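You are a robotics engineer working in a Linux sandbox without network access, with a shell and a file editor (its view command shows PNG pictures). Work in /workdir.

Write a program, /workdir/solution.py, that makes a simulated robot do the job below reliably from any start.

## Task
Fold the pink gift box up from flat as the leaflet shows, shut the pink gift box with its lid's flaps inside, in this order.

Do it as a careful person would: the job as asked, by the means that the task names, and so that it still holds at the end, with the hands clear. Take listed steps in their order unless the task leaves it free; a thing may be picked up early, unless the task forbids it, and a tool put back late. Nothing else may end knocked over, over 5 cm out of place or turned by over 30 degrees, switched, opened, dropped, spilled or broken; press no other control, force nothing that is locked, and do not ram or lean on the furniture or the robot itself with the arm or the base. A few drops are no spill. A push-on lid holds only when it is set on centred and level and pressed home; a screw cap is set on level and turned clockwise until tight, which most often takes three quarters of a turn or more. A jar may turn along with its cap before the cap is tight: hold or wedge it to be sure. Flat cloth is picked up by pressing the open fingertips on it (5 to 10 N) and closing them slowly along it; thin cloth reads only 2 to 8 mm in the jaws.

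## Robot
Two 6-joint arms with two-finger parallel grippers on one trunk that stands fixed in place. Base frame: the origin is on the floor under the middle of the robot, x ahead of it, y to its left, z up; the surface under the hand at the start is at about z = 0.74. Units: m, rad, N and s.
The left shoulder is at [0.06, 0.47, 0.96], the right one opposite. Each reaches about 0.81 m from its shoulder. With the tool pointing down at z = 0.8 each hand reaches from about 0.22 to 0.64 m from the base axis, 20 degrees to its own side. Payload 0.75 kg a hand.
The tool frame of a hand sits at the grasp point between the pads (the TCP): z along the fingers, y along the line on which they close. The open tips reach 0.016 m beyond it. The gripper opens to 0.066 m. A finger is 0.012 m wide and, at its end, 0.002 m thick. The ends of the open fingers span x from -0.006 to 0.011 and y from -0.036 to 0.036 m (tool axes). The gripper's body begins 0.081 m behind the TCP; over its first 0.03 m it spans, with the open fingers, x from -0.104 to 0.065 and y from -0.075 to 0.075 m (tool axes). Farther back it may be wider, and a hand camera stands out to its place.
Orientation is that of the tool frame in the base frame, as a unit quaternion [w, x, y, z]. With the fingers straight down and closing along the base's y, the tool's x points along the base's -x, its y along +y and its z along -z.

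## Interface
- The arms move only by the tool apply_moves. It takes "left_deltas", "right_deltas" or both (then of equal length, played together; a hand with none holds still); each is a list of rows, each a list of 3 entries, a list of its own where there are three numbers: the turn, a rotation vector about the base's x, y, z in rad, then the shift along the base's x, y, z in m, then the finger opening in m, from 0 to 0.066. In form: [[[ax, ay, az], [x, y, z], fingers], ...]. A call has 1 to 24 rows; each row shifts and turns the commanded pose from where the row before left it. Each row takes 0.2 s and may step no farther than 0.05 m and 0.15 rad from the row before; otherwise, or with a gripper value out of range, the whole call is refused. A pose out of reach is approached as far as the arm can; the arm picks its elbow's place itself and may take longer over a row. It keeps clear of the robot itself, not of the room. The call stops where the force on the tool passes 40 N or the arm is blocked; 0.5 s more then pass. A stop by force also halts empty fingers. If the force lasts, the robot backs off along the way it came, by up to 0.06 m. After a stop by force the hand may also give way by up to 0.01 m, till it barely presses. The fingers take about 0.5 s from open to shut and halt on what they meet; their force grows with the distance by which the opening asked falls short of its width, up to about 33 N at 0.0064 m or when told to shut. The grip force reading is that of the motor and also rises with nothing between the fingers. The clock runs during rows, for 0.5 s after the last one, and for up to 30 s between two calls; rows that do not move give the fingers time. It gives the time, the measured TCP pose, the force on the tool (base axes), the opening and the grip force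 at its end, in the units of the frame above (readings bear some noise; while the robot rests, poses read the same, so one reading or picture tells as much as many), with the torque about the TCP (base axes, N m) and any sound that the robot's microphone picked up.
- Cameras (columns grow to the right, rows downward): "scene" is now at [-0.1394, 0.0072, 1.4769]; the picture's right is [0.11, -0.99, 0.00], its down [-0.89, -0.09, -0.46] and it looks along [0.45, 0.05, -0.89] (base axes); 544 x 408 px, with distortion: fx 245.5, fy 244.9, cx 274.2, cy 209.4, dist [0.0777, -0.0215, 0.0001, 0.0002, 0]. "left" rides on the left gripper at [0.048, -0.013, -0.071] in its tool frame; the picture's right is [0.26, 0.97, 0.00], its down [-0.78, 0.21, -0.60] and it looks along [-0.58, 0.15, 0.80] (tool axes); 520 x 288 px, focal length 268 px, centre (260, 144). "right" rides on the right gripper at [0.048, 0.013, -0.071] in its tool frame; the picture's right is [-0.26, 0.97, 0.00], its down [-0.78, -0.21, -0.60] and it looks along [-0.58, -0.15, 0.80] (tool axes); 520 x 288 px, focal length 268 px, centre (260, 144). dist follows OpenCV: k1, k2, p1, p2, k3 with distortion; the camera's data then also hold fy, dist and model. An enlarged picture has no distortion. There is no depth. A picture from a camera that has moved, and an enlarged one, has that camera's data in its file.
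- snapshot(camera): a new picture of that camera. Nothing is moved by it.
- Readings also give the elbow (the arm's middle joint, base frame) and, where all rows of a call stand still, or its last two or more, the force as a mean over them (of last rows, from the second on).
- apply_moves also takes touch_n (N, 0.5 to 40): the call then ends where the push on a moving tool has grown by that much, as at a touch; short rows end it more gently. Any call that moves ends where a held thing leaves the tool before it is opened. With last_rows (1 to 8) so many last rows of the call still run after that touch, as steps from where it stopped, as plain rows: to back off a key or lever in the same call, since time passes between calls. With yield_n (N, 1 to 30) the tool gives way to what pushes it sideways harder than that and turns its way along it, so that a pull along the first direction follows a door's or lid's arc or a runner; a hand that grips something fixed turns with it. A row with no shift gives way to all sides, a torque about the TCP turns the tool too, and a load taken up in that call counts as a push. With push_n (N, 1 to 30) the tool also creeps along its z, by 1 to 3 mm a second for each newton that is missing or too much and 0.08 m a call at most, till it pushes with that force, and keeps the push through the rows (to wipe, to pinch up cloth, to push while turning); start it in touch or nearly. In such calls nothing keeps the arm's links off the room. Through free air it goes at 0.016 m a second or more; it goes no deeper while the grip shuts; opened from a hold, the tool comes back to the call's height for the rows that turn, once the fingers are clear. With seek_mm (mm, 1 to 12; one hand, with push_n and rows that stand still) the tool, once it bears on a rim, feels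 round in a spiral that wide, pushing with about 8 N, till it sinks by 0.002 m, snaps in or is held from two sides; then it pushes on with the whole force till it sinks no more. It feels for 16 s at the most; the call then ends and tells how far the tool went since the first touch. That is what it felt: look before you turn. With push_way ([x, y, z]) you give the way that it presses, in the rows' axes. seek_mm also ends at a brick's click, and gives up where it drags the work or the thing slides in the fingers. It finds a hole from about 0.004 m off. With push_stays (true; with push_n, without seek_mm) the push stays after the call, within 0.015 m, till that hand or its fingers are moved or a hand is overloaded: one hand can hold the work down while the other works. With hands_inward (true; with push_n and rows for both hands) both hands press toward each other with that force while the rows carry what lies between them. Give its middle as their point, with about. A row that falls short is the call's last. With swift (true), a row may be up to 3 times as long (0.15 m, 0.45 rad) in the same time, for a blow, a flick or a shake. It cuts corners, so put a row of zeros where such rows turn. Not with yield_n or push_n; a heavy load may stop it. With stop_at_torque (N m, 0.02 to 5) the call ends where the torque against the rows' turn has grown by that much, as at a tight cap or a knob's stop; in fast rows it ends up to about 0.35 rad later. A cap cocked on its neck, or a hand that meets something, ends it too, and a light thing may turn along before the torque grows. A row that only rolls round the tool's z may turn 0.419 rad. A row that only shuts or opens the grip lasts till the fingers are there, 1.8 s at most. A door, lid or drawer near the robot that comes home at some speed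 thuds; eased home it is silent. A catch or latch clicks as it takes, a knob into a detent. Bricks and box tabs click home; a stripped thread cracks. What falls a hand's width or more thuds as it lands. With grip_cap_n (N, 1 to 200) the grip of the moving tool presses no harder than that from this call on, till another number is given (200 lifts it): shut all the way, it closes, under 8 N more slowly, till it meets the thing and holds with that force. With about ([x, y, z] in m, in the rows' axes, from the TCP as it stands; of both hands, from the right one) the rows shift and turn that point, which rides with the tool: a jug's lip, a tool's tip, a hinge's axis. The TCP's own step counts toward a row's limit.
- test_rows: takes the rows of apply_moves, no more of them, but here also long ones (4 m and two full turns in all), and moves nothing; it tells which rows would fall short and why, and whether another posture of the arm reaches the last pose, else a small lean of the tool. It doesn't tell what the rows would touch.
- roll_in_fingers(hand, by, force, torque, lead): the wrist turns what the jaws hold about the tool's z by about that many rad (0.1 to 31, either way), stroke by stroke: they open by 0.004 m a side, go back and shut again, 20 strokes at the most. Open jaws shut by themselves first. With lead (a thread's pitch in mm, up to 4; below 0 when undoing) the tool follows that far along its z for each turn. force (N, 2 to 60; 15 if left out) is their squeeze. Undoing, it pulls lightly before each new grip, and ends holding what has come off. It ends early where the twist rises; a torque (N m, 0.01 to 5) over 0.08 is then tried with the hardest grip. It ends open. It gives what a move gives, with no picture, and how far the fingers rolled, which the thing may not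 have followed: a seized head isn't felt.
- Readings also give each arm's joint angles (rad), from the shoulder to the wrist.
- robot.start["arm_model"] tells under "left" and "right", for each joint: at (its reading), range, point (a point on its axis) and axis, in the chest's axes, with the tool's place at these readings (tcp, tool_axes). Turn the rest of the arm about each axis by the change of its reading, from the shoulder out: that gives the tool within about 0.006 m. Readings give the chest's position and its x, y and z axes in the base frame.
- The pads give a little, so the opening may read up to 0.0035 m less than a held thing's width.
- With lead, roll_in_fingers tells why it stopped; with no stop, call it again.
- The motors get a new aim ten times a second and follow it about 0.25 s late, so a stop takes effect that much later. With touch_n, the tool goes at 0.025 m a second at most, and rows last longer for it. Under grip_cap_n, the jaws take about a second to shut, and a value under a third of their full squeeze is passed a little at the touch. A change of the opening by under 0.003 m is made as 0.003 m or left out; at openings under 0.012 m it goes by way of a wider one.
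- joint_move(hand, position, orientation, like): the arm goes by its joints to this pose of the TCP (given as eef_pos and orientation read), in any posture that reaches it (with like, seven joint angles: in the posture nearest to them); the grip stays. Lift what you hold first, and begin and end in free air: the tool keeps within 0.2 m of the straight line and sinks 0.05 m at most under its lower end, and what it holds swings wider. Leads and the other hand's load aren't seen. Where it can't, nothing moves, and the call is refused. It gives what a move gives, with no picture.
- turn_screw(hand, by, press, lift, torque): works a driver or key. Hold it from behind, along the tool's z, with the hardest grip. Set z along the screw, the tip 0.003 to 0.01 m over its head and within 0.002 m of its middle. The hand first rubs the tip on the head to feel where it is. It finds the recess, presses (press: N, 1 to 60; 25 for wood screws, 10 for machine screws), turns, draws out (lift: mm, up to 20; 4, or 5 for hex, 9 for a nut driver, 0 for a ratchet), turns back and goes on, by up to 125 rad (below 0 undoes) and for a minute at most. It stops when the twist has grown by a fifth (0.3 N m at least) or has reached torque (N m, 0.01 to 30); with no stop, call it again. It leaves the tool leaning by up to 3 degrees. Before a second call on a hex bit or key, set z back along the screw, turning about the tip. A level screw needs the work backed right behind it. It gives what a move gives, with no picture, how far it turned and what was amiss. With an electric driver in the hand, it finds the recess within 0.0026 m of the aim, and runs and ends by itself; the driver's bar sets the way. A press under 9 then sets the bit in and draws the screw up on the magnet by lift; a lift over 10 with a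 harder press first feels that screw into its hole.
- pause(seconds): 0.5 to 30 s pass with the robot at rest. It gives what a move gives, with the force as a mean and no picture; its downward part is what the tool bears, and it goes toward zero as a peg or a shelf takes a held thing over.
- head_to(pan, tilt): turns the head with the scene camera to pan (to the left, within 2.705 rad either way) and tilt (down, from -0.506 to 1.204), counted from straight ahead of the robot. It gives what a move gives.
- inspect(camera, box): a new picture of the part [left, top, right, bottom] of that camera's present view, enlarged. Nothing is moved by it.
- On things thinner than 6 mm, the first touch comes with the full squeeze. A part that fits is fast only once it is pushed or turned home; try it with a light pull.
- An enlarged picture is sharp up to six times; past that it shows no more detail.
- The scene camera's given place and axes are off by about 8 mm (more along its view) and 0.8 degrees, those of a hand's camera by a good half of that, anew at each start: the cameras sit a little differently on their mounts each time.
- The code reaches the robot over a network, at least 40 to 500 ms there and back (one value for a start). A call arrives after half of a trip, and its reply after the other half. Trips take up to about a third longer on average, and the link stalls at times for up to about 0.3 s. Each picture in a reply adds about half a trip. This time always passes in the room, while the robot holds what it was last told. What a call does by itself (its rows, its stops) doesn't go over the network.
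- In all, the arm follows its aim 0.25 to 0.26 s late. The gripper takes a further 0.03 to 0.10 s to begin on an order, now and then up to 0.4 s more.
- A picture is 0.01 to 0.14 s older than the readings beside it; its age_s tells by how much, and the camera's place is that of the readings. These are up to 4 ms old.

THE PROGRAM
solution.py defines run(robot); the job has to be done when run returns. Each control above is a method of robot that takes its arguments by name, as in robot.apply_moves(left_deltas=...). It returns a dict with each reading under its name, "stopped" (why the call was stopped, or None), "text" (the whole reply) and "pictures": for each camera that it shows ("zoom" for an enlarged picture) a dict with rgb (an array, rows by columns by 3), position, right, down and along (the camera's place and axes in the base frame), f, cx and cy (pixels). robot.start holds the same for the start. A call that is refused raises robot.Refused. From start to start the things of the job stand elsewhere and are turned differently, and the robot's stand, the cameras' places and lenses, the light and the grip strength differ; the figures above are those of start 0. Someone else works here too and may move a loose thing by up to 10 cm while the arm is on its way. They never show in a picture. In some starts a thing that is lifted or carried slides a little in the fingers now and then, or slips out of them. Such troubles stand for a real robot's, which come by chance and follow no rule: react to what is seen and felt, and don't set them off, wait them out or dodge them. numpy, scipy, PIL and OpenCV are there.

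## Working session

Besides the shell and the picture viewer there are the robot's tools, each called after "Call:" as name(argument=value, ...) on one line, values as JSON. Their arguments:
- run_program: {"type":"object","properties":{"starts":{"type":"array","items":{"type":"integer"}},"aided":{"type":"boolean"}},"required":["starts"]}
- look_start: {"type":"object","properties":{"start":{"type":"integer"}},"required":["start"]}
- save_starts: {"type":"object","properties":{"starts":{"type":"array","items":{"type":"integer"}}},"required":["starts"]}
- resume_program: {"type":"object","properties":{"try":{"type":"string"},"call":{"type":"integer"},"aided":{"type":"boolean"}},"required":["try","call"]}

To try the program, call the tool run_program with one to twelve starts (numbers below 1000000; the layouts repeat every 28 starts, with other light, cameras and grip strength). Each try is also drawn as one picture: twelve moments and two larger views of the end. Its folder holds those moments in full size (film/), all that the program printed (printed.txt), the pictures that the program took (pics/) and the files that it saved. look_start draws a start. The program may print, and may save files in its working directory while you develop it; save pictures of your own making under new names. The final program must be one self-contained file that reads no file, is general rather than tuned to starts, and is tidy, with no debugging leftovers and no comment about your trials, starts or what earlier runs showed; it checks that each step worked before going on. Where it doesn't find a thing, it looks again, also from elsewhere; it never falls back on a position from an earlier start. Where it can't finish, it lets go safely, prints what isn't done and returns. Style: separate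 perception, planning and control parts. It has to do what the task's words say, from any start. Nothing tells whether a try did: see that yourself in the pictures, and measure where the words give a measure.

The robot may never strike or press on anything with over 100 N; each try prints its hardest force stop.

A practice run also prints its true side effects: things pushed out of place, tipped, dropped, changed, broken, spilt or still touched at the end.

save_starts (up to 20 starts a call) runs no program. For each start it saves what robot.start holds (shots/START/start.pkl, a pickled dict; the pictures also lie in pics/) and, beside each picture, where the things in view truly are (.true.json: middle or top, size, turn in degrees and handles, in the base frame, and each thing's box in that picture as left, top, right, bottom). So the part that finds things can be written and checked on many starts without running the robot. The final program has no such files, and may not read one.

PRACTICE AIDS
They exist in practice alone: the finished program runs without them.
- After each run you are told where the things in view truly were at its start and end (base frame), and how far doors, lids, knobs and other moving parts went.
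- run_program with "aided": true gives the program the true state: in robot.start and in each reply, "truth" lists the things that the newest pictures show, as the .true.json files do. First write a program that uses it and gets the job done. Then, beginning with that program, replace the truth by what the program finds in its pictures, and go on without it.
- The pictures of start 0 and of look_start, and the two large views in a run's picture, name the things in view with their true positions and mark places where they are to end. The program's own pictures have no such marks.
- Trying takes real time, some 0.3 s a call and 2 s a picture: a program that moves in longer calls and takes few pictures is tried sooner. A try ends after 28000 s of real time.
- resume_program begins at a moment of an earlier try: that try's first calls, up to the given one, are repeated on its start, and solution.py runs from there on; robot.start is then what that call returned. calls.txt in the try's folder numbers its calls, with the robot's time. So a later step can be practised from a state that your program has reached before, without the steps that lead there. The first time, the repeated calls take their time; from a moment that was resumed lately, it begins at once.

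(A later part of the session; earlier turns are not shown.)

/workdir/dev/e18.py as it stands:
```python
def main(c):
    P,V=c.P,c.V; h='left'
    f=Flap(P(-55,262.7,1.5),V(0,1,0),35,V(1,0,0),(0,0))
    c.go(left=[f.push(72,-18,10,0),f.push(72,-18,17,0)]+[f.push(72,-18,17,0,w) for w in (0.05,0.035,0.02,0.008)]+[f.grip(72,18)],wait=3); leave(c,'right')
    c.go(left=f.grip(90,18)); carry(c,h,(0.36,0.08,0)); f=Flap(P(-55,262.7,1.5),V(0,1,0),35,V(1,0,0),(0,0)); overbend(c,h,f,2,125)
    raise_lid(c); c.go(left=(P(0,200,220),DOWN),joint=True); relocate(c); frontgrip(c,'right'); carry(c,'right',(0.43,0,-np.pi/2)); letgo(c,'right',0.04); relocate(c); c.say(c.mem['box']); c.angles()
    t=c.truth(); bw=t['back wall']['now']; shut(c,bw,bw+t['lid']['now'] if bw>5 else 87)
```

```bash
cd /workdir/dev; ls; cat b; cat o; wc -l lib2.py prim.py e18.py; cat lib2.py
```

```text
akin.py
b
build.py
e1.py
e10.py
e11.py
e12.py
e13.py
e14.py
e15.py
e16.py
e17.py
e18.py
e2.py
e3.py
e4.py
e5.py
e6.py
e7.py
e8.py
e9.py
geo0.py
kin.py
lib0.py
lib1.py
lib2.py
mock.py
o
plot.py
prim.py
rect.py
sheet.py
t1.py
t2.py
t3.py
t4.py
t5.py
t6.py
t7.py
t8.py
#!/bin/bash
cd /workdir; e=$1; shift; python3 dev/build.py dev/lib2.py dev/$e.py $@ && python3 dev/mock.py $@
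#!/bin/bash
cat $(ls -d /workdir/runs/* | tail -1)/out.txt | sed 's/  */ /g;s/\[ /[/g;s/ \]/]/g'
  170 lib2.py
  161 prim.py
    7 e18.py
  338 total
import numpy as np, pickle, cv2, time
from scipy.spatial.transform import Rotation as Rot
np.set_printoptions(precision=1,suppress=True,linewidth=200)
HANDS=('left','right')
SIGN={'left':np.array([-1,1,1,-1,1,-1.]),'right':np.ones(6)}
SH={'left':np.array([0.06,0.47,0.96]),'right':np.array([0.06,-0.47,0.96])}
LO=np.array([-3.05,-1.81,0.26,-3.0,-1.8,-3.0]); HI=np.array([3.05,1.21,3.1,3.0,2.17,3.0])
PLAY=np.array([0.003,0.015,0.007,0,0,0]); KP=np.array([60,300,230,60,100,20.])
def Ry(a): c,s=np.cos(a),np.sin(a); return np.array([[c,0,s],[0,1,0],[-s,0,c]])
def Rz(a): c,s=np.cos(a),np.sin(a); return np.array([[c,-s,0],[s,c,0],[0,0,1]])
def quatR(q): return Rot.from_quat([q[1],q[2],q[3],q[0]]).as_matrix()
def rv(R): return Rot.from_matrix(R).as_rotvec()
def Rv(v): return Rot.from_rotvec(np.asarray(v,float)).as_matrix()
def unit(v): v=np.asarray(v,float); return v/np.linalg.norm(v)
def frame(z,y):
    z=unit(z); y=np.asarray(y,float); y=unit(y-z*(y@z)); return np.c_[np.cross(y,z),y,z]
def wrap(a): return (a+np.pi)%(2*np.pi)-np.pi
rad=np.radians
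UP=np.array([0,0,1.])
DOWN=frame([0,0,-1],[0,1,0])
def fk(h,q,jac=False):
    R0=Rz(q[0]); R1=R0@Ry(q[1]); E=SH[h]+R1@[0.05955,0,0.3]; R2=R1@Ry(q[2]); W=E+R2@[0,0,0.3]
    R3=R2@Rz(q[3]); R4=R3@Ry(q[4]); R=R4@Rz(q[5]); p=W+R[:,2]*0.1998
    if not jac: return p,R
    ax=[R0[:,2],R0[:,1],R0[:,1],R2[:,2],R3[:,1],R[:,2]]; pt=[SH[h],SH[h],E,W,W,W]
    return p,R,np.array([np.r_[np.cross(a,p-o),a] for a,o in zip(ax,pt)]).T
def ik(h,p,R,near):
    W=p-0.1998*R[:,2]-SH[h]; q0=np.arctan2(W[1],W[0]); r=np.hypot(W[0],W[1]); d=np.linalg.norm(W)
    L=np.hypot(0.05955,0.3); b=np.arctan2(0.05955,0.3)
    e=np.arccos(np.clip((d*d-L*L-0.09)/(2*L*0.3),-1,1)); q1=np.arctan2(r,W[2])-np.arctan2(0.3*np.sin(e),L+0.3*np.cos(e))-b; q2=e+b
    M=(Rz(q0)@Ry(q1+q2)).T@R
    q4=np.arccos(np.clip(M[2,2],-1,1)); q3=np.arctan2(M[1,2],M[0,2]); q5=np.arctan2(M[2,1],-M[2,0])
    c=[near+wrap(np.array(x)-near) for x in ([q0,q1,q2,q3,q4,q5],[q0,q1,q2,q3+np.pi,-q4,q5+np.pi])]
    return min(c,key=lambda q:np.abs(q-near).sum())
def ok(q): return bool(np.all(q>LO) and np.all(q<HI))
class Arm:
    def __init__(s,h,r):
        s.h=h; s.read(r); s.qc=s.q.copy(); s.s=np.zeros(6); s.b=np.zeros(6); s.w=0.066; s.qd=s.q.copy(); s.push=np.zeros(3); s.load=np.zeros(6)
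    def read(s,r):
        s.p=np.array(r[s.h+'_eef_pos']); s.R=quatR(r[s.h+'_orientation']); s.F=np.array(r[s.h+'_wrist_force']); s.width=r[s.h+'_gripper_width']
        s.q=ik(s.h,s.p,s.R,np.array(r[s.h+'_joint angles'])[[0,1,3,4,5,6]]*SIGN[s.h])
    def reset(s):
        s.qc=s.q.copy(); s.qd=s.q.copy(); s.s=np.zeros(6); s.load=np.zeros(6); s.push=np.zeros(3)
    def learn(s):
        s.b=s.q-s.qc+PLAY*s.s+s.load
    def row(s,qd,w):
        load=fk(s.h,qd,True)[2][:3].T@s.push/KP
        gap=qd+load-(s.qc-PLAY*s.s+s.b)
        s.s=np.where(np.abs(gap)>0.0012,np.sign(gap),s.s)
        s.load=load; qc=qd+load-s.b+PLAY*s.s
        (p0,R0),(p1,R1)=fk(s.h,s.qc),fk(s.h,qc)
        s.qc=qc; s.qd=qd; s.w=w
        return rv(R1@R0.T),p1-p0,w
    def tip(s,side): return s.p+0.016*s.R[:,2]+side*s.width/2*s.R[:,1]
class Ctl:
    def __init__(s,robot,state=None):
        s.robot=robot; s.r=robot.start; s.log=[]; s.n=0; s.out=open('out.txt','w')
        s.arm={h:Arm(h,s.r) for h in HANDS}; s.mem={}
        if state:
            s.n=state['n']; s.mem=state.get('mem',{})
            for h in HANDS: s.arm[h].__dict__.update({k:(np.array(v) if isinstance(v,list) else v) for k,v in state['cmd'][h].items()})
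    def say(s,*a): print(s.n,*a,file=s.out,flush=True)
    def call(s,name,**k):
        r=getattr(s.robot,name)(**k); s.n+=1
        if 'left_eef_pos' in r:
            s.r=r
            for a in s.arm.values(): a.read(r)
        s.last=r
        s.log.append(dict(n=s.n,name=name,args=k,r={a:b for a,b in r.items() if a!='pictures'},cmd=None)); s.note()
        for l in r['text'].split('\n'):
            if any(w in l for w in ('reach','sound','heard','click','stopp','short','block','thud')): s.say('!!',l.replace('out of reach, approached as far as the arm can','').replace('(the readings are from after the stop); the commanded pose is now the measured one','')[:150])
        return r
    def note(s):
        s.log[-1]['cmd']={h:{k:(getattr(a,k).tolist() if k!='w' else a.w) for k in ('qc','s','b','w','qd','push','load')} for h,a in s.arm.items()}; s.log[-1]['mem']=dict(s.mem)
    def save(s): pickle.dump(s.log,open('log.pkl','wb'))
    def show(s,h,tag='',side=0):
        a=s.arm[h]; p,R=fk(h,a.qd)
        s.say(tag,h[0],'tip',s.local(a.tip(side)),'err',(a.p-p)*1000,'rot',np.degrees(rv(a.R@R.T)),'F',a.F,'w %.1f'%(a.width*1000),s.r.get('stopped') or '')
    def P(s,x,y,z):
        B=s.mem['box']; return np.array([B[0],B[1],0.74])+Rz(B[2])@np.array([x,y,z])/1000
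    def V(s,*v): return Rz(s.mem['box'][2])@np.array(v,float)
    def local(s,p):
        B=s.mem['box']; return Rz(B[2]).T@(p-[B[0],B[1],0.74])*1000
    def go(s,step=0.035,turn=0.11,wait=0,free=(),joint=False,may_stop=False,**kw):
        paths={h:kw.pop(h) for h in HANDS if h in kw}
        paths={h:(p if isinstance(p,list) else [p]) for h,p in paths.items()}
        cur={h:(s.arm[h].qd,s.arm[h].w) for h in paths}; qs={h:[] for h in paths}
        for i in range(max(len(p) for p in paths.values())):
            seg={}
            for h,p in paths.items():
                w=p[min(i,len(p)-1)]; w=list(w)+[None]*(3-len(w)); p0,R0=fk(h,cur[h][0])
                seg[h]=(p0,R0,p0 if w[0] is None else np.array(w[0],float),R0 if w[1] is None else w[1],cur[h][1] if w[2] is None else w[2])
            if joint:
                goal={}
                for h,(p0,R0,p1,R1,w) in seg.items():
                    c=[wrap(ik(h,p1,R1,np.array([0,0.4,1.6,a,b,0]))) for a,b in ((0,1),(0,-1),(2,1),(-2,1),(2,-1),(-2,-1))]
                    c=[q for q in c if ok(q)]
                    if not c: raise ValueError(f'{h} unreachable {p1*1000} {wrap(ik(h,p1,R1,cur[h][0]))}')
                    goal[h]=min(c,key=lambda q:np.abs(q-cur[h][0]).sum()+3*(q[4]<0)+abs(q[3]))
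                n=1
                for h in paths:
                    T=[fk(h,cur[h][0]+(goal[h]-cur[h][0])*k/20) for k in range(21)]
                    n=max(n,int(np.ceil(20*max(max(np.linalg.norm(a[0]-b[0])/step,np.linalg.norm(rv(a[1]@b[1].T))/turn) for a,b in zip(T,T[1:])))),int(np.abs(goal[h]-cur[h][0]).max()/0.2))
                for h in paths:
                    qs[h]+=[(cur[h][0]+(goal[h]-cur[h][0])*k/n,seg[h][4]) for k in range(1,n+1)]; cur[h]=qs[h][-1]
                continue
            n=max(1,*[int(np.ceil(max(np.linalg.norm(g[2]-g[0])/step,np.linalg.norm(rv(g[3]@g[1].T))/turn)-1e-6)) for g in seg.values()])
            for h,(p0,R0,p1,R1,w) in seg.items():
                d=rv(R1@R0.T)
                for k in range(1,n+1):
                    q=ik(h,p0+(p1-p0)*k/n,Rv(d*k/n)@R0,cur[h][0])
                    if not ok(q): raise ValueError(f'{h} limit {q} at {p1*1000}')
                    cur[h]=(q,w); qs[h].append(cur[h])
        k0=0; N=len(next(iter(qs.values()))); again=6
        while k0 is not None:
            rows={h:[] for h in paths}; idx=[]
            for k in range(k0,N):
                rr={h:s.arm[h].row(*qs[h][k]) for h in paths}
                m=int(np.ceil(max(1e-6,*[max(np.linalg.norm(r[0])/0.145,np.linalg.norm(r[1])/0.048) for r in rr.values()]))); idx+=[k]*m
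                for h,r in rr.items(): rows[h]+=[[(r[0]/m).tolist(),(r[1]/m).tolist(),float(r[2])]]*m
            for h in paths: rows[h]+=[[[0,0,0],[0,0,0],float(s.arm[h].w)]]*wait
            idx+=[N-1]*wait; k0=None
            for a in range(0,len(idx),24):
                r=s.call('apply_moves',**{h+'_deltas':v[a:a+24] for h,v in rows.items()},**kw)
                if r['stopped']:
                    for h in paths: s.arm[h].reset()
                    s.note()
                    if 'left the tool' in r['stopped'] and again:
                        import re; again-=1; k0=idx[min(len(idx)-1,a+int(re.search(r'stopped in row (\d+)',r['text']).group(1))-1)]; break
                    if 'touch_n' not in kw and not may_stop: raise ValueError('stopped')
                    return r
                if 'out of reach' in r['text'] and 'short by 0.0 m' not in r['text']: raise ValueError('reach')
        for h in (paths if free is True else free): s.arm[h].learn()
        s.note()
        return r
    def snap(s,cam): return s.call('snapshot',camera=cam)['pictures'][cam]
    def truth(s): return {x['name'].replace('pink gift box','').strip():x for x in (s.last.get('truth') or [])}
    def zoom(s,P,half=0.15,tag=''):
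        p=s.scene
        d=np.array(P)-p['position']; z=d@p['along']
        u,v=p['cx']+p['f']*(d@p['right'])/z, p['cy']+p['f']*(d@p['down'])/z; k=p['f']*half/z
        r=s.call('inspect',camera='scene',box=[int(u-k),int(v-k*.75),int(u+k),int(v+k*.75)])
        s.keep(r['pictures']['zoom'],'z'+tag); s.angles(tag)
    def keep(s,p,tag):
        s.log[-1]['pic']=p; s.log[-1]['tag']=tag; cv2.imwrite(f'v{s.n:03d}_{tag}.png',p['rgb'][...,::-1])
    def hand(s,h,tag=''):
        p=s.snap(h); s.keep(p,h[0]); s.angles(tag)
    def angles(s,tag=''):
        t=s.truth(); ab=lambda n:''.join(w[0] for w in n.split()).upper() if ' ' in n else n
        s.say(tag,'box',*((t['']['centre'],t['']['yaw'],t[''].get('tilt')) if '' in t else ()),' '.join(f"{ab(n)}={x['now']:.0f}" for n,x in sorted(t.items()) if 'now' in x and abs(x['now'])>0.6))
    def locate(s):
        t=s.truth(); c=np.array(t['']['centre']); a=[]
        for n,off in (('left side',np.pi),('right side',0),('back wall',np.pi/2),('front wall',-np.pi/2)):
            if n in t: d=np.array(t[n]['pivot'])-c; a.append(np.exp(1j*(np.arctan2(d[1],d[0])-off)))
        s.mem['box']=[float(c[0]),float(c[1]),float(np.angle(sum(a)))]; s.note()
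def lean(az,tilt,roll=0):
    """tool leaning by tilt toward heading az (deg); roll 0: jaws level, camera underneath"""
    return Rz(rad(az))@Ry(-rad(tilt))@DOWN@Rz(rad(roll))
def tipto(tip,R,w=0.066,side=0):
    return (np.asarray(tip,float)-0.016*R[:,2]-side*w/2*R[:,1],R,w)
def run(robot):
    c=Ctl(robot,STATE)
    try:
        if STATE is None: c.call('head_to',pan=0,tilt=0.9)
        c.scene=c.snap('scene')
        if STATE is None: c.locate()
        main(c)
    except Exception:
        import traceback; c.say(traceback.format_exc().strip().split('\n')[-1]); c.scene=c.snap('scene'); c.zoom(c.P(0,0,0),0.25)
    finally: c.save()
```

```bash
cd /workdir/dev; cat prim.py; cat e18.py
```

```text
def slack(h,poses):
    q=None; m=9
    for p,R,*_ in poses:
        if q is None: q=min((wrap(ik(h,p,R,np.array([0,0.4,1.6,a,b,0]))) for a,b in ((0,1),(0,-1),(2,1),(-2,1))),key=lambda q:3*(q[4]<0)+abs(q[3]))
        q=ik(h,p,R,q); m=min(m,(1.17-q[1])*2,q[2]-0.5,abs(q[4])-0.25,2.0-abs(q[4]),2.8-abs(q[3]),2.8-abs(q[5]))
    return m
def pick(h,cands,fn,enough=0.15):
    return max(cands,key=lambda x:min(enough,slack(h,fn(x))))
def hold(c,h,p,R,F=15):
    a=c.arm[h]
    if isinstance(R,tuple):
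        az,t=R; x=pick(h,sorted([(u,v) for u in range(-30,31,10) for v in range(15,46,5)],key=lambda x:abs(x[0])/2+abs(x[1]-t)),lambda x:[tipto(p+UP*z,lean(az+x[0],x[1]),0) for z in (0.07,0)],0.1); R=lean(az+x[0],x[1])
    c.go(**{h:tipto(p+UP*0.07,R,0)},joint=True,free=True,wait=1); c.go(**{h:tipto(p+UP*0.02,R,0)},free=True)
    c.go(**{h:tipto(p+UP*0.003,R,0)},step=0.006); a.push=-F*UP; c.go(**{h:(None,)})
def leave(c,h,dz=0.07):
    a=c.arm[h]; a.push=0*UP; c.go(**{h:[(a.p+UP*0.02,),(a.p+UP*dz,)]},free=True)
def relocate(c):
    c.scene=c.snap('scene')
    if type(c.robot).__name__!='M': c.locate()
def drag(c,goal):
    P=c.P; pts={'left':(-40,170),'right':(-40,-50)}; R={'left':lean(-70,20),'right':lean(70,25)}
    T=lambda z:{h:tipto(P(*pts[h],z),R[h],0) for h in HANDS}
    c.go(**T(60),joint=True,free=True,wait=1); c.go(**T(22),free=True); c.go(**T(6),step=0.006)
    for h in HANDS: c.arm[h].push=-9*UP
    c.go(**T(6)); off={h:c.arm[h].p-T(6)[h][0] for h in HANDS}; c.mem['box']=list(goal); extra={h:0*UP for h in HANDS}
    for k in range(3):
        c.go(**{h:(T(6)[h][0]+off[h]+extra[h],) for h in HANDS},step=0.012)
        e={h:(T(6)[h][0]+off[h]-c.arm[h].p)*[1,1,0] for h in HANDS}; c.say('drag',*[e[h]*1000 for h in HANDS])
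        if max(np.linalg.norm(v) for v in e.values())<0.004: break
        for h in HANDS: extra[h]=extra[h]+e[h]
    for h in HANDS: c.arm[h].push=0*UP
    c.go(**{h:(c.arm[h].p,) for h in HANDS}); c.go(**{h:(c.arm[h].p+UP*0.08,) for h in HANDS},free=True); relocate(c)

OTHER={'left':'right','right':'left'}
def azim(v): return np.degrees(np.arctan2(v[1],v[0]))
class Flap:
    """hinge point H, outward way, length L (mm); the tool leans by lam along the crease toward `toward`"""
    def __init__(s,H,out,L,toward,lam):
        s.H,s.out,s.L,s.lam,s.az=H,out,L,lam,azim(toward); s.axis=np.cross(out,UP); s.sd=np.sign(lean(s.az,0)[:,1]@out)
    def R(s,b,a=90): return Rv(s.axis*rad(b))@lean(s.az,np.interp(a,(30,90),s.lam))
    def fit(s,c,h,fn):
        want=s.lam
        def f(x): s.lam=x; return fn()
        s.lam=x=pick(h,sorted([(u,v) for u in range(0,51,5) for v in range(0,51,5) if abs(u-v)<=25],key=lambda x:abs(x[0]-want[0])+abs(x[1]-want[1])),f,0.1); c.say(h,'lean',x,'%.2f'%slack(h,f(x)))
    def at(s,u,z): return s.H+(s.out*u+UP*z)/1000
    def push(s,a,b,deep=12,bite=0,w=0.066,dz=0):
        """outer finger's inner face on the flap at angle a, tool tilted by b"""
        A,B=rad(a),rad(min(b,a-90) if a-90>b else b)
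        if a-90<b: u,z=s.L*np.cos(A)+deep*np.sin(B)+(1.5-bite)*np.cos(B),s.L*np.sin(A)-deep*np.cos(B)+(1.5-bite)*np.sin(B)
        else: u,z=(s.L-deep)*np.cos(A)+(1.5-bite)*np.sin(A),(s.L-deep)*np.sin(A)-(1.5-bite)*np.cos(A)
        return tipto(s.at(u,z+dz),s.R(b,a),w,s.sd)
    def grip(s,a,r,w=0.0,shift=0):
        return tipto(s.at(r*np.cos(rad(a)),r*np.sin(rad(a)))+shift,s.R(a-90),w)
def up(p,dz): return (p[0]+UP*dz,)+tuple(p[1:])
def come(c,h,pose,dz=0.06):
    c.go(**{h:up(pose,dz)},joint=True,free=True,wait=1); c.go(**{h:up(pose,0.012)},free=True); c.go(**{h:pose},step=0.012)

def carry(c,h,goal,lift=0.003):
    """move the box, which hand h grips, to the pose goal"""
    B=c.mem['box']; p,R=fk(h,c.arm[h].qd); T=Rz(goal[2]-B[2]); q=np.r_[goal[:2],0]+T@(p-np.r_[B[:2],0])
    c.go(**{h:[(p+UP*lift,),(q+UP*lift,T@R),(q,)]},step=0.02,turn=0.08,free=True,wait=1); c.mem['box']=list(goal); c.note()
def take(c,h,f,L):
    c.go(**{h:[f.push(a,b,d,bt) for a,b,d,bt in ((70,min(0,f.b/2),10,3),(80,min(0,f.b/4),10,3),(90,0,10,3),(105,0,10,3),(120,0,10,3))]},step=0.01); c.hand(h,'120')
    c.go(**{h:[f.push(95,0,12,0),f.push(90,0,L-18,-2)]},step=0.012); c.hand(h,'90')
    c.go(**{h:[f.push(90,0,L-18,0,w) for w in (0.05,0.035,0.02,0.008)]+[f.grip(90,18)]},wait=3); c.show(h,'grip')
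def overbend(c,h,f,T,top=135):
    c.go(**{h:[f.grip(a,18,shift=UP*0.002) for a in np.linspace(90,top,4)[1:]]},wait=T*5); c.hand(h,'over'); c.go(**{h:[f.grip(a,18,shift=UP*0.002) for a in ((top+85)/2,85)]})
def letgo(c,h,w=0.035,dz=0.06):
    p,R=fk(h,c.arm[h].qd); c.go(**{h:(p,R,w)},wait=2); c.go(**{h:(p+UP*dz,)},free=True)
def pair(c,Ym,X,L,dY=50,gam=56,T=3,goal=None,top=135,tl=33):
    P,V=c.P,c.V; g,p='right','left'
    hold(c,p,P(15,Ym+dY,3),(azim(V(0,-1,0)),33),13)
    near=Flap(P(-X,Ym-dY,1.5),V(-1,0,0),L,V(0,1,0),(15,20)); near.b=-18
    arc=lambda y:near.grip(90,18,shift=V(2*X*(1-np.cos(rad(y))),0,2*X*np.sin(rad(y)))/1000)
    near.fit(c,g,lambda:[near.push(a,b) for a,b in ((0,-18),(40,-18),(55,-15),(70,-10),(90,0),(120,0))]+[arc(gam),near.grip(top,18)])
    come(c,g,near.push(0,-18,13,-10))
    c.go(right=[near.push(0,-18,13,3)]+[near.push(a,-18,13-a/20,3) for a in (10,20,30,40,50,60)],step=0.007); c.hand(g,'60')
    take(c,g,near,L)
    leave(c,p); hold(c,p,P(X+L*0.55,Ym+dY*0.8,3),(azim(V(0,-1,0)),30),12)
    c.go(right=[arc(y) for y in np.linspace(0,gam,7)[1:]],step=0.02,may_stop=True); c.show(g,'T'); c.zoom(P(0,Ym,50),0.3,'T'); c.call('pause',seconds=T)
    a=c.arm[p]; a.push=0*UP; c.go(left=[(a.p+UP*0.02+V(0.005,0,0),),(a.p+UP*0.08+V(0.01,0.03,0),)],free=True)
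    c.go(right=[arc(y) for y in np.linspace(gam,0,7)[1:]],step=0.02)
    overbend(c,g,near,T,top); letgo(c,g); relocate(c); c.angles('near done')
    hold(c,g,P(-15,Ym-dY,3),(azim(V(0,1,0)),tl),13)
    far=Flap(P(X,Ym+dY,1.5),V(1,0,0),L,V(0,-1,0),(25,25)); far.b=0; a0=25; z0=lambda a:L*np.sin(rad(a))+1.5
    far.fit(c,p,lambda:[up(far.push(a0,0,8,-10),0.04),far.push(a0,0,8,-10),far.push(90,0),far.push(120,0),far.grip(top,18)])
    come(c,p,far.push(a0,0,z0(a0)-9,-10))
    c.go(left=[far.push(a,0,min(10,z0(a0)-9),4) for a in (a0,34,43,52,60)],step=0.007); c.hand(p,'60')
    take(c,p,far,L); leave(c,g); overbend(c,p,far,T,top)
    if goal: carry(c,p,goal)
    letgo(c,p); relocate(c); c.angles('far done')
def ear(c,h,sx,top=155,r=34,z=22,T=2,goal=None):
    P,V=c.P,c.V; sy=-1 if h=='right' else 1; sg=[1]
    def pose(al,w=0.0,dz=0,o=0):
        d=V(-sx*np.sin(rad(al)),sy*np.cos(rad(al)),0); n=V(sx*np.cos(rad(al)),sy*np.sin(rad(al)),0)
        T=Rv(V(0,sx,0)*rad(9*np.sin(rad(al))**0.7))
        return tipto(P(sx*91.5,sy*73.2,dz)+T@(UP*z+d*r+n*o)/1000,T@frame(-UP,n*sg[0]),w)
    def f(x): sg[0]=x; return [pose(0,dz=50,o=7)]+[pose(al) for al in np.linspace(0,top,6)]
    x=max((1,-1),key=lambda x:min(0.1,slack(h,f(x)))+0.01*(f(x)[3][1][:,0]@V(0,-sy,0))); c.say('ear',x,'%.2f'%slack(h,f(x))); f(x)
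    p=pose(0,0.05,o=7); q=wrap(min((ik(h,p[0],p[1],np.array([0,.4,1.6,0,1,0])),),key=lambda q:0))
    come(c,h,p,0.045); c.go(**{h:[pose(0,0.025,o=4),pose(0)]},wait=3); c.hand(h,'grip')
    c.go(**{h:[pose(al,dz=4) for al in np.linspace(0,top,9)]},turn=0.13,wait=T*5,may_stop=True); c.show(h); c.hand(h,'over')
    c.go(**{h:[pose(al,dz=2) for al in (130,105,85)]},turn=0.14)
    if goal: leave(c,OTHER[h]); carry(c,h,goal)
    letgo(c,h,0.03,0.05); c.hand(h,'off')
def wallgrip(c,h,X,Y,L,lam=20,r=18):
    P,V=c.P,c.V; f=Flap(P(X,Y,1.5),V(np.sign(X),0,0),L,V(0,1 if h=='right' else -1,0),(lam,lam))
    o=f.out*0.006; f.fit(c,h,lambda:[up(f.grip(90,r,shift=o),0.05),f.grip(90,r)])
    come(c,h,f.grip(90,r,0.05,o),0.045); c.go(**{h:[f.grip(90,r,0.025,o/2),f.grip(90,r)]},wait=3); c.show(h,'wall')
def front(c,X0=-10,lift=0.065):
    P,V=c.P,c.V; h='right'; g='left'
    f=Flap(P(X0,-76.6,1.5),V(0,-1,0),91,V(1,0,0),(0,0)); p0,R0=fk(g,c.arm[g].qd)
    inner=lambda y,z,b,w=0.0:tipto(f.at(-y,z-1.5),f.R(b),w,-f.sd)
    tilt=lambda k:(p0+UP*lift*k+V(0.183-np.sqrt(0.183**2-(lift*k)**2),0,0),)
    come(c,h,inner(-110,15,-52),0.05); c.go(left=[tilt(0.5),tilt(1)],step=0.02); c.hand(h,'lifted')
    c.go(right=inner(-73,15,-52),step=0.015); c.go(right=[inner(-71,30,-52),inner(-66,42,-50)],left=[tilt(0.6),tilt(0)],step=0.012); c.hand(h,'down')
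    c.go(right=[inner(-74*np.cos(rad(a)),74*np.sin(rad(a)),b) for a,b in ((45,-50),(60,-45),(75,-40),(90,-35))],step=0.015); c.hand(h,'90')
    def over(ph,b,w=None,rho=30):
        y,z=3+rho*np.sin(rad(ph))+1.5*-np.cos(rad(ph)),45+rho*np.cos(rad(ph))+1.5*np.sin(rad(ph))
        return inner(y,z,b,(y+1.5)/np.cos(rad(b))/1000 if w is None else w)
    c.go(right=[over(25,-30,0.02),over(50,-25,0.045),over(70,-25,0.055),over(90,-25,0.055)],step=0.012); c.hand(h,'flat'); c.zoom(P(0,-50,20),0.17)
    c.go(right=[over(105,-25),over(120,-20),over(135,-13)],step=0.007); c.hand(h,'135'); c.show(h)
    c.go(right=[over(150,-6),over(165,0),over(180,0,rho=26)],step=0.007,wait=2); c.hand(h,'180'); c.show(h)
    c.go(right=(None,None,0),wait=4); c.hand(h,'shut'); c.show(h)

def lidflap(c,top=120,X0=-55):
    P,V=c.P,c.V; h='left'; L=35
    hold(c,'right',P(15,190,3),(azim(V(0,1,0)),25),13)
    f=Flap(P(X0,262.7,1.5),V(0,1,0),L,V(1,0,0),(0,0)); f.b=-18
    come(c,h,f.push(0,-18,13,-10))
    c.go(left=[f.push(0,-18,13,3)]+[f.push(a,-18,13-a/20,3) for a in (10,20,30,40,50,60)],step=0.007); c.hand(h,'60')
    take(c,h,f,L); leave(c,'right'); overbend(c,h,f,2,top)
def lidframe(c,bw,psi):
    H=c.P(0,76.6+43*np.cos(rad(bw)),1.5+43*np.sin(rad(bw))); es=c.V(0,np.cos(rad(psi)),np.sin(rad(psi))); ed=c.V(0,-np.sin(rad(psi)),np.cos(rad(psi)))
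    return lambda X,s,d:H+(c.V(X,0,0)+es*s+ed*d)/1000
def raise_lid(c,X0=-55,T=8):
    P,V=c.P,c.V
    hold(c,'right',P(15,-15,3),(azim(V(0,1,0)),35),13)
    def pose(bw,lam,f,w=0.0):
        fl=Flap(lidframe(c,bw,bw+lam)(X0,143.1,0),V(0,1,0),35,V(1,0,0),(0,0)); return fl.grip(bw+lam+f,18,w)
    c.go(left=[pose(*x) for x in ((0,10,75),(8,20,62),(25,23,45),(45,24,28),(62,24,20),(82,24,14))],step=0.025,wait=T*5); c.hand('right','bw'); c.show('left')
    c.go(left=[pose(*x) for x in ((65,42,14),(45,60,14),(32,75,14))],step=0.015,wait=5); c.hand('right','lam'); c.show('left')
    c.go(left=pose(45,42,25)); c.go(left=pose(45,42,25,0.066),wait=2); a=c.arm['left']; c.go(left=(a.p-a.R[:,2]*0.05,),free=True); c.hand('right','off'); leave(c,'right')
def frontgrip(c,h):
    f=Flap(c.P(0,-73.2,1.5),c.V(0,-1,0),43,c.V(1,0,0),(0,0)); come(c,h,f.grip(90,18,0.045),0.045); c.go(**{h:f.grip(90,18)},wait=3)
def corner(c,sx,bw,psi,al,w=0.066,back=0,d=17):
    L=lidframe(c,bw,psi); W=L(sx*(88.5+d*np.cos(rad(al))),112,d); j=unit(L(-sx,1,0)-L(0,0,0))
    D=c.V(-sx*0.62,0.2,-0.76); z=unit(D-j*(D@j)); R=frame(z,j*-sx*c.mem.get('flip',1))
    return W+j*w/2-z*(0.016+back),R,w
def shut(c,bw0,psi0):
    S={'left':-1,'right':1}; both=lambda *a,**k:{h:corner(c,S[h],*a,**k) for h in HANDS}; many=lambda L:{h:[corner(c,S[h],*x) for x in L] for h in HANDS}
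    c.go(**both(bw0,psi0,60,back=0.06),joint=True,free=True,wait=1); c.go(**both(bw0,psi0,60,back=0.015),free=True)
    c.go(**both(bw0,psi0,100),step=0.006)
    for h in HANDS: c.arm[h].push=c.V(-S[h]*4,0,0)
    c.go(**both(bw0,psi0,100),wait=1); c.zoom(c.P(0,0,70),0.2,'in'); [c.show(h) for h in HANDS]
    for L in (((65,105),(80,120)),((88,132),(90,142)),((90,150),(90,158))):
        c.go(**many([x+(100,) for x in L]),step=0.012); c.zoom(c.P(0,0,70),0.2,str(L[-1]))
    c.go(**many([(90,158,100,w) for w in (0.058,0.05,0.043,0.038)]),wait=2); c.zoom(c.P(0,0,70),0.2,'flap'); [c.show(h) for h in HANDS]
    c.go(**many([(90,psi,100,0.038) for psi in (163,168,172)]),step=0.006,may_stop=True); c.zoom(c.P(0,0,70),0.2,'down')
    for h in HANDS: c.arm[h].push=0*UP
    c.go(**many([(90,172,70,0.05,0.01),(90,172,70,0.05,0.07)]),free=True); c.zoom(c.P(0,0,70),0.2,'off')
def main(c):
    P,V=c.P,c.V; h='left'
    f=Flap(P(-55,262.7,1.5),V(0,1,0),35,V(1,0,0),(0,0))
    c.go(left=[f.push(72,-18,10,0),f.push(72,-18,17,0)]+[f.push(72,-18,17,0,w) for w in (0.05,0.035,0.02,0.008)]+[f.grip(72,18)],wait=3); leave(c,'right')
    c.go(left=f.grip(90,18)); carry(c,h,(0.36,0.08,0)); f=Flap(P(-55,262.7,1.5),V(0,1,0),35,V(1,0,0),(0,0)); overbend(c,h,f,2,125)
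    raise_lid(c); c.go(left=(P(0,200,220),DOWN),joint=True); relocate(c); frontgrip(c,'right'); carry(c,'right',(0.43,0,-np.pi/2)); letgo(c,'right',0.04); relocate(c); c.say(c.mem['box']); c.angles()
    t=c.truth(); bw=t['back wall']['now']; shut(c,bw,bw+t['lid']['now'] if bw>5 else 87)
```

```bash
cd /workdir/dev; cat mock.py build.py sheet.py; ./b e18 35 314; cat /tmp/mock/out.txt | tail -20
```

```text
"""kinematic dry run of solution.py: python3 dev/mock.py [RUN CALL]"""
import sys,pickle,glob,os,numpy as np
from scipy.spatial.transform import Rotation as Rot
sys.path.insert(0,'/workdir'); import importlib; S=importlib.import_module('solution')
run,n=(int(sys.argv[1]),int(sys.argv[2])) if len(sys.argv)>2 else (9,1)
log=pickle.load(open(glob.glob(f'/workdir/runs/{run:03d}_*')[0]+'/log.pkl','rb'))
log=[e for e in log if e['n']<=n] or log[:1]
r0=[e['r'] for e in log if 'left_eef_pos' in e['r']][-1]
tr={}
for e in log:
    for x in e['r'].get('truth') or []: tr[x['name']]=x
class M:
    class Refused(Exception): pass
    def __init__(s):
        s.start=dict(r0); s.start['truth']=list(tr.values()); s.a={h:S.Arm(h,r0) for h in S.HANDS}; s.t=0; s.n=n if len(sys.argv)>2 else 0; s.low=set(); s.worst={h:[0,9] for h in S.HANDS}
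        s.pic=pickle.load(open('/workdir/shots/0/start.pkl','rb'))['pictures']; s.pic['zoom']=s.pic['scene']
    def rep(s):
        s.n+=1
        r=dict(r0); r.update(text='',stopped=None,truth=list(tr.values()),pictures=s.pic)
        for h,a in s.a.items():
            q=Rot.from_matrix(a.R).as_quat(); j=np.zeros(7); j[[0,1,3,4,5,6]]=a.q*S.SIGN[h]
            r.update({h+'_eef_pos':a.p.copy(),h+'_orientation':[q[3],*q[:3]],h+'_joint angles':j,h+'_gripper_width':a.width})
        return r
    def apply_moves(s,**k):
        for h,a in s.a.items():
            for t,d,w in k.get(h+'_deltas',[]):
                assert np.linalg.norm(t)<=0.15 and np.linalg.norm(d)<=0.05 and 0<=w<=0.066,(t,d,w)
                a.p=a.p+d; a.R=S.Rv(t)@a.R; a.q=S.ik(h,a.p,a.R,a.q); a.width=w if w>0 or 'grip_cap_n' not in k else a.width
                if abs(a.q[4])<0.22: s.low.add((h[0],s.n+1))
                s.worst[h]=[max(s.worst[h][0],np.linalg.norm(a.p-0.1998*a.R[:,2]-S.SH[h])),min(s.worst[h][1],abs(a.q[4]))]
        s.t+=0.5+0.2*max(len(k.get(h+'_deltas',[])) for h in s.a)
        return s.rep()
    def __getattr__(s,name): return lambda **k:s.rep()
os.makedirs('/tmp/mock',exist_ok=True); os.chdir('/tmp/mock'); m=M(); S.run(m)
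L=open('out.txt').read().strip().split('\n')
print([l for l in L if 'Error' in l] or 'ok',f'{len(L)} lines t={m.t:.0f}',{h:np.round(v,3).tolist() for h,v in m.worst.items()},'near singular:',sorted(m.low))
import sys,pickle
lib,exp=sys.argv[1:3]
st=None
if len(sys.argv)>3:
    import glob
    d=glob.glob(f'/workdir/runs/{int(sys.argv[3]):03d}_*')[0]; n=int(sys.argv[4])
    e=[x for x in pickle.load(open(d+'/log.pkl','rb')) if x['n']==n][0]
    st=dict(n=n,cmd=e['cmd'],mem=e.get('mem',{}))
open('/workdir/solution.py','w').write(open(lib).read()+open("/workdir/dev/prim.py").read()+f'\nSTATE={st!r}\n'+open(exp).read())
import sys,glob
from PIL import Image,ImageDraw
d=sorted(glob.glob('/workdir/runs/*'))[-1] if sys.argv[1]=='-' else glob.glob(f'/workdir/runs/{int(sys.argv[1]):03d}_*')[0]
fs=sorted(glob.glob(d+'/v[0-9]*.png'))
cols=int(sys.argv[2]) if len(sys.argv)>2 else 3
if len(sys.argv)>3:
    sel=sys.argv[3:]
    if '-' in sel[0]:
        a,b=map(int,sel[0].split('-')); fs=[f for f in fs if a<=int(f.split('/')[-1][1:].split('_')[0])<=b]
    else: fs=[f for f in fs if int(f.split('/')[-1][1:].split('_')[0]) in map(int,sel)]
w=min(1500//cols,760); h=int(w*max(Image.open(f).height/Image.open(f).width for f in fs))
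W=Image.new('RGB',(w*cols,h*((len(fs)+cols-1)//cols)))
for k,f in enumerate(fs):
    im=Image.open(f).convert('RGB'); im=im.resize((w,int(im.height*w/im.width)),Image.LANCZOS).point(lambda v:int(255*(v/255)**0.7))
    ImageDraw.Draw(im).text((3,3),f.split('/')[-1][:-4],fill=(255,255,0))
    W.paste(im,((k%cols)*w,(k//cols)*h))
W.save('/tmp/m.png'); print(d,len(fs))
ok 19 lines t=87 {'left': [0.672, 0.095], 'right': [0.576, 0.017]} near singular: [('l', 348), ('l', 349), ('r', 348), ('r', 349), ('r', 363), ('r', 365)]
321 over box [0.352, -0.152, 0.742] 3.0 0 FW=89 IW=91 LBE=80 LFE=90 LLW=60 LS=90 LF=67 RBE=85 RFE=90 RLW=61 RS=89 WT=88
330 bw box [0.352, -0.152, 0.742] 3.0 0 FW=89 IW=91 LBE=80 LFE=90 LLW=60 LS=90 LF=67 RBE=85 RFE=90 RLW=61 RS=89 WT=88
330  l tip [-76.7  33.3 201.3] err [-21.   -0.4   4.3] rot [-1.6  4.8 -3.9] F [ -0.9   4.3 -11.7] w 0.0 
332 lam box [0.352, -0.152, 0.742] 3.0 0 FW=89 IW=91 LBE=80 LFE=90 LLW=60 LS=90 LF=67 RBE=85 RFE=90 RLW=61 RS=89 WT=88
332  l tip [-75.9  60.3 179.6] err [-20.2  -1.3   3.2] rot [-1.6  4.6 -3.2] F [ -0.9   4.3 -11.7] w 0.0 
336 off box [0.352, -0.152, 0.742] 3.0 0 FW=89 IW=91 LBE=80 LFE=90 LLW=60 LS=90 LF=67 RBE=85 RFE=90 RLW=61 RS=89 WT=88
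347 [0.43, 0, -1.5707963267948966]
347  box [0.352, -0.152, 0.742] 3.0 0 FW=89 IW=91 LBE=80 LFE=90 LLW=60 LS=90 LF=67 RBE=85 RFE=90 RLW=61 RS=89 WT=88
354 in box [0.352, -0.152, 0.742] 3.0 0 FW=89 IW=91 LBE=80 LFE=90 LLW=60 LS=90 LF=67 RBE=85 RFE=90 RLW=61 RS=89 WT=88
354  l tip [-42.5  -9.8 149.6] err [-111.6  -19.3   11.3] rot [ -3.7  16.  -24. ] F [ -0.9   4.3 -11.7] w 66.0 
354  r tip [ 48.8  99.8 137.8] err [-9.7 13.3  0.3] rot [-0.2 -0.   1.2] F [ 0.8  1.9 20. ] w 66.0 
356 (80, 120) box [0.352, -0.152, 0.742] 3.0 0 FW=89 IW=91 LBE=80 LFE=90 LLW=60 LS=90 LF=67 RBE=85 RFE=90 RLW=61 RS=89 WT=88
358 (90, 142) box [0.352, -0.152, 0.742] 3.0 0 FW=89 IW=91 LBE=80 LFE=90 LLW=60 LS=90 LF=67 RBE=85 RFE=90 RLW=61 RS=89 WT=88
360 (90, 158) box [0.352, -0.152, 0.742] 3.0 0 FW=89 IW=91 LBE=80 LFE=90 LLW=60 LS=90 LF=67 RBE=85 RFE=90 RLW=61 RS=89 WT=88
362 flap box [0.352, -0.152, 0.742] 3.0 0 FW=89 IW=91 LBE=80 LFE=90 LLW=60 LS=90 LF=67 RBE=85 RFE=90 RLW=61 RS=89 WT=88
362  l tip [-130.7 -311.8  181.1] err [-246.5   54.1   96.9] rot [ -7.5  65.5 -52.2] F [ -0.9   4.3 -11.7] w 38.0 
362  r tip [104.6 -56.3  72.2] err [-10.3 -30.5  -2.4] rot [-8.3  0.1 -0.9] F [ 0.8  1.9 20. ] w 38.0 
364 down box [0.352, -0.152, 0.742] 3.0 0 FW=89 IW=91 LBE=80 LFE=90 LLW=60 LS=90 LF=67 RBE=85 RFE=90 RLW=61 RS=89 WT=88
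366 off box [0.352, -0.152, 0.742] 3.0 0 FW=89 IW=91 LBE=80 LFE=90 LLW=60 LS=90 LF=67 RBE=85 RFE=90 RLW=61 RS=89 WT=88
```

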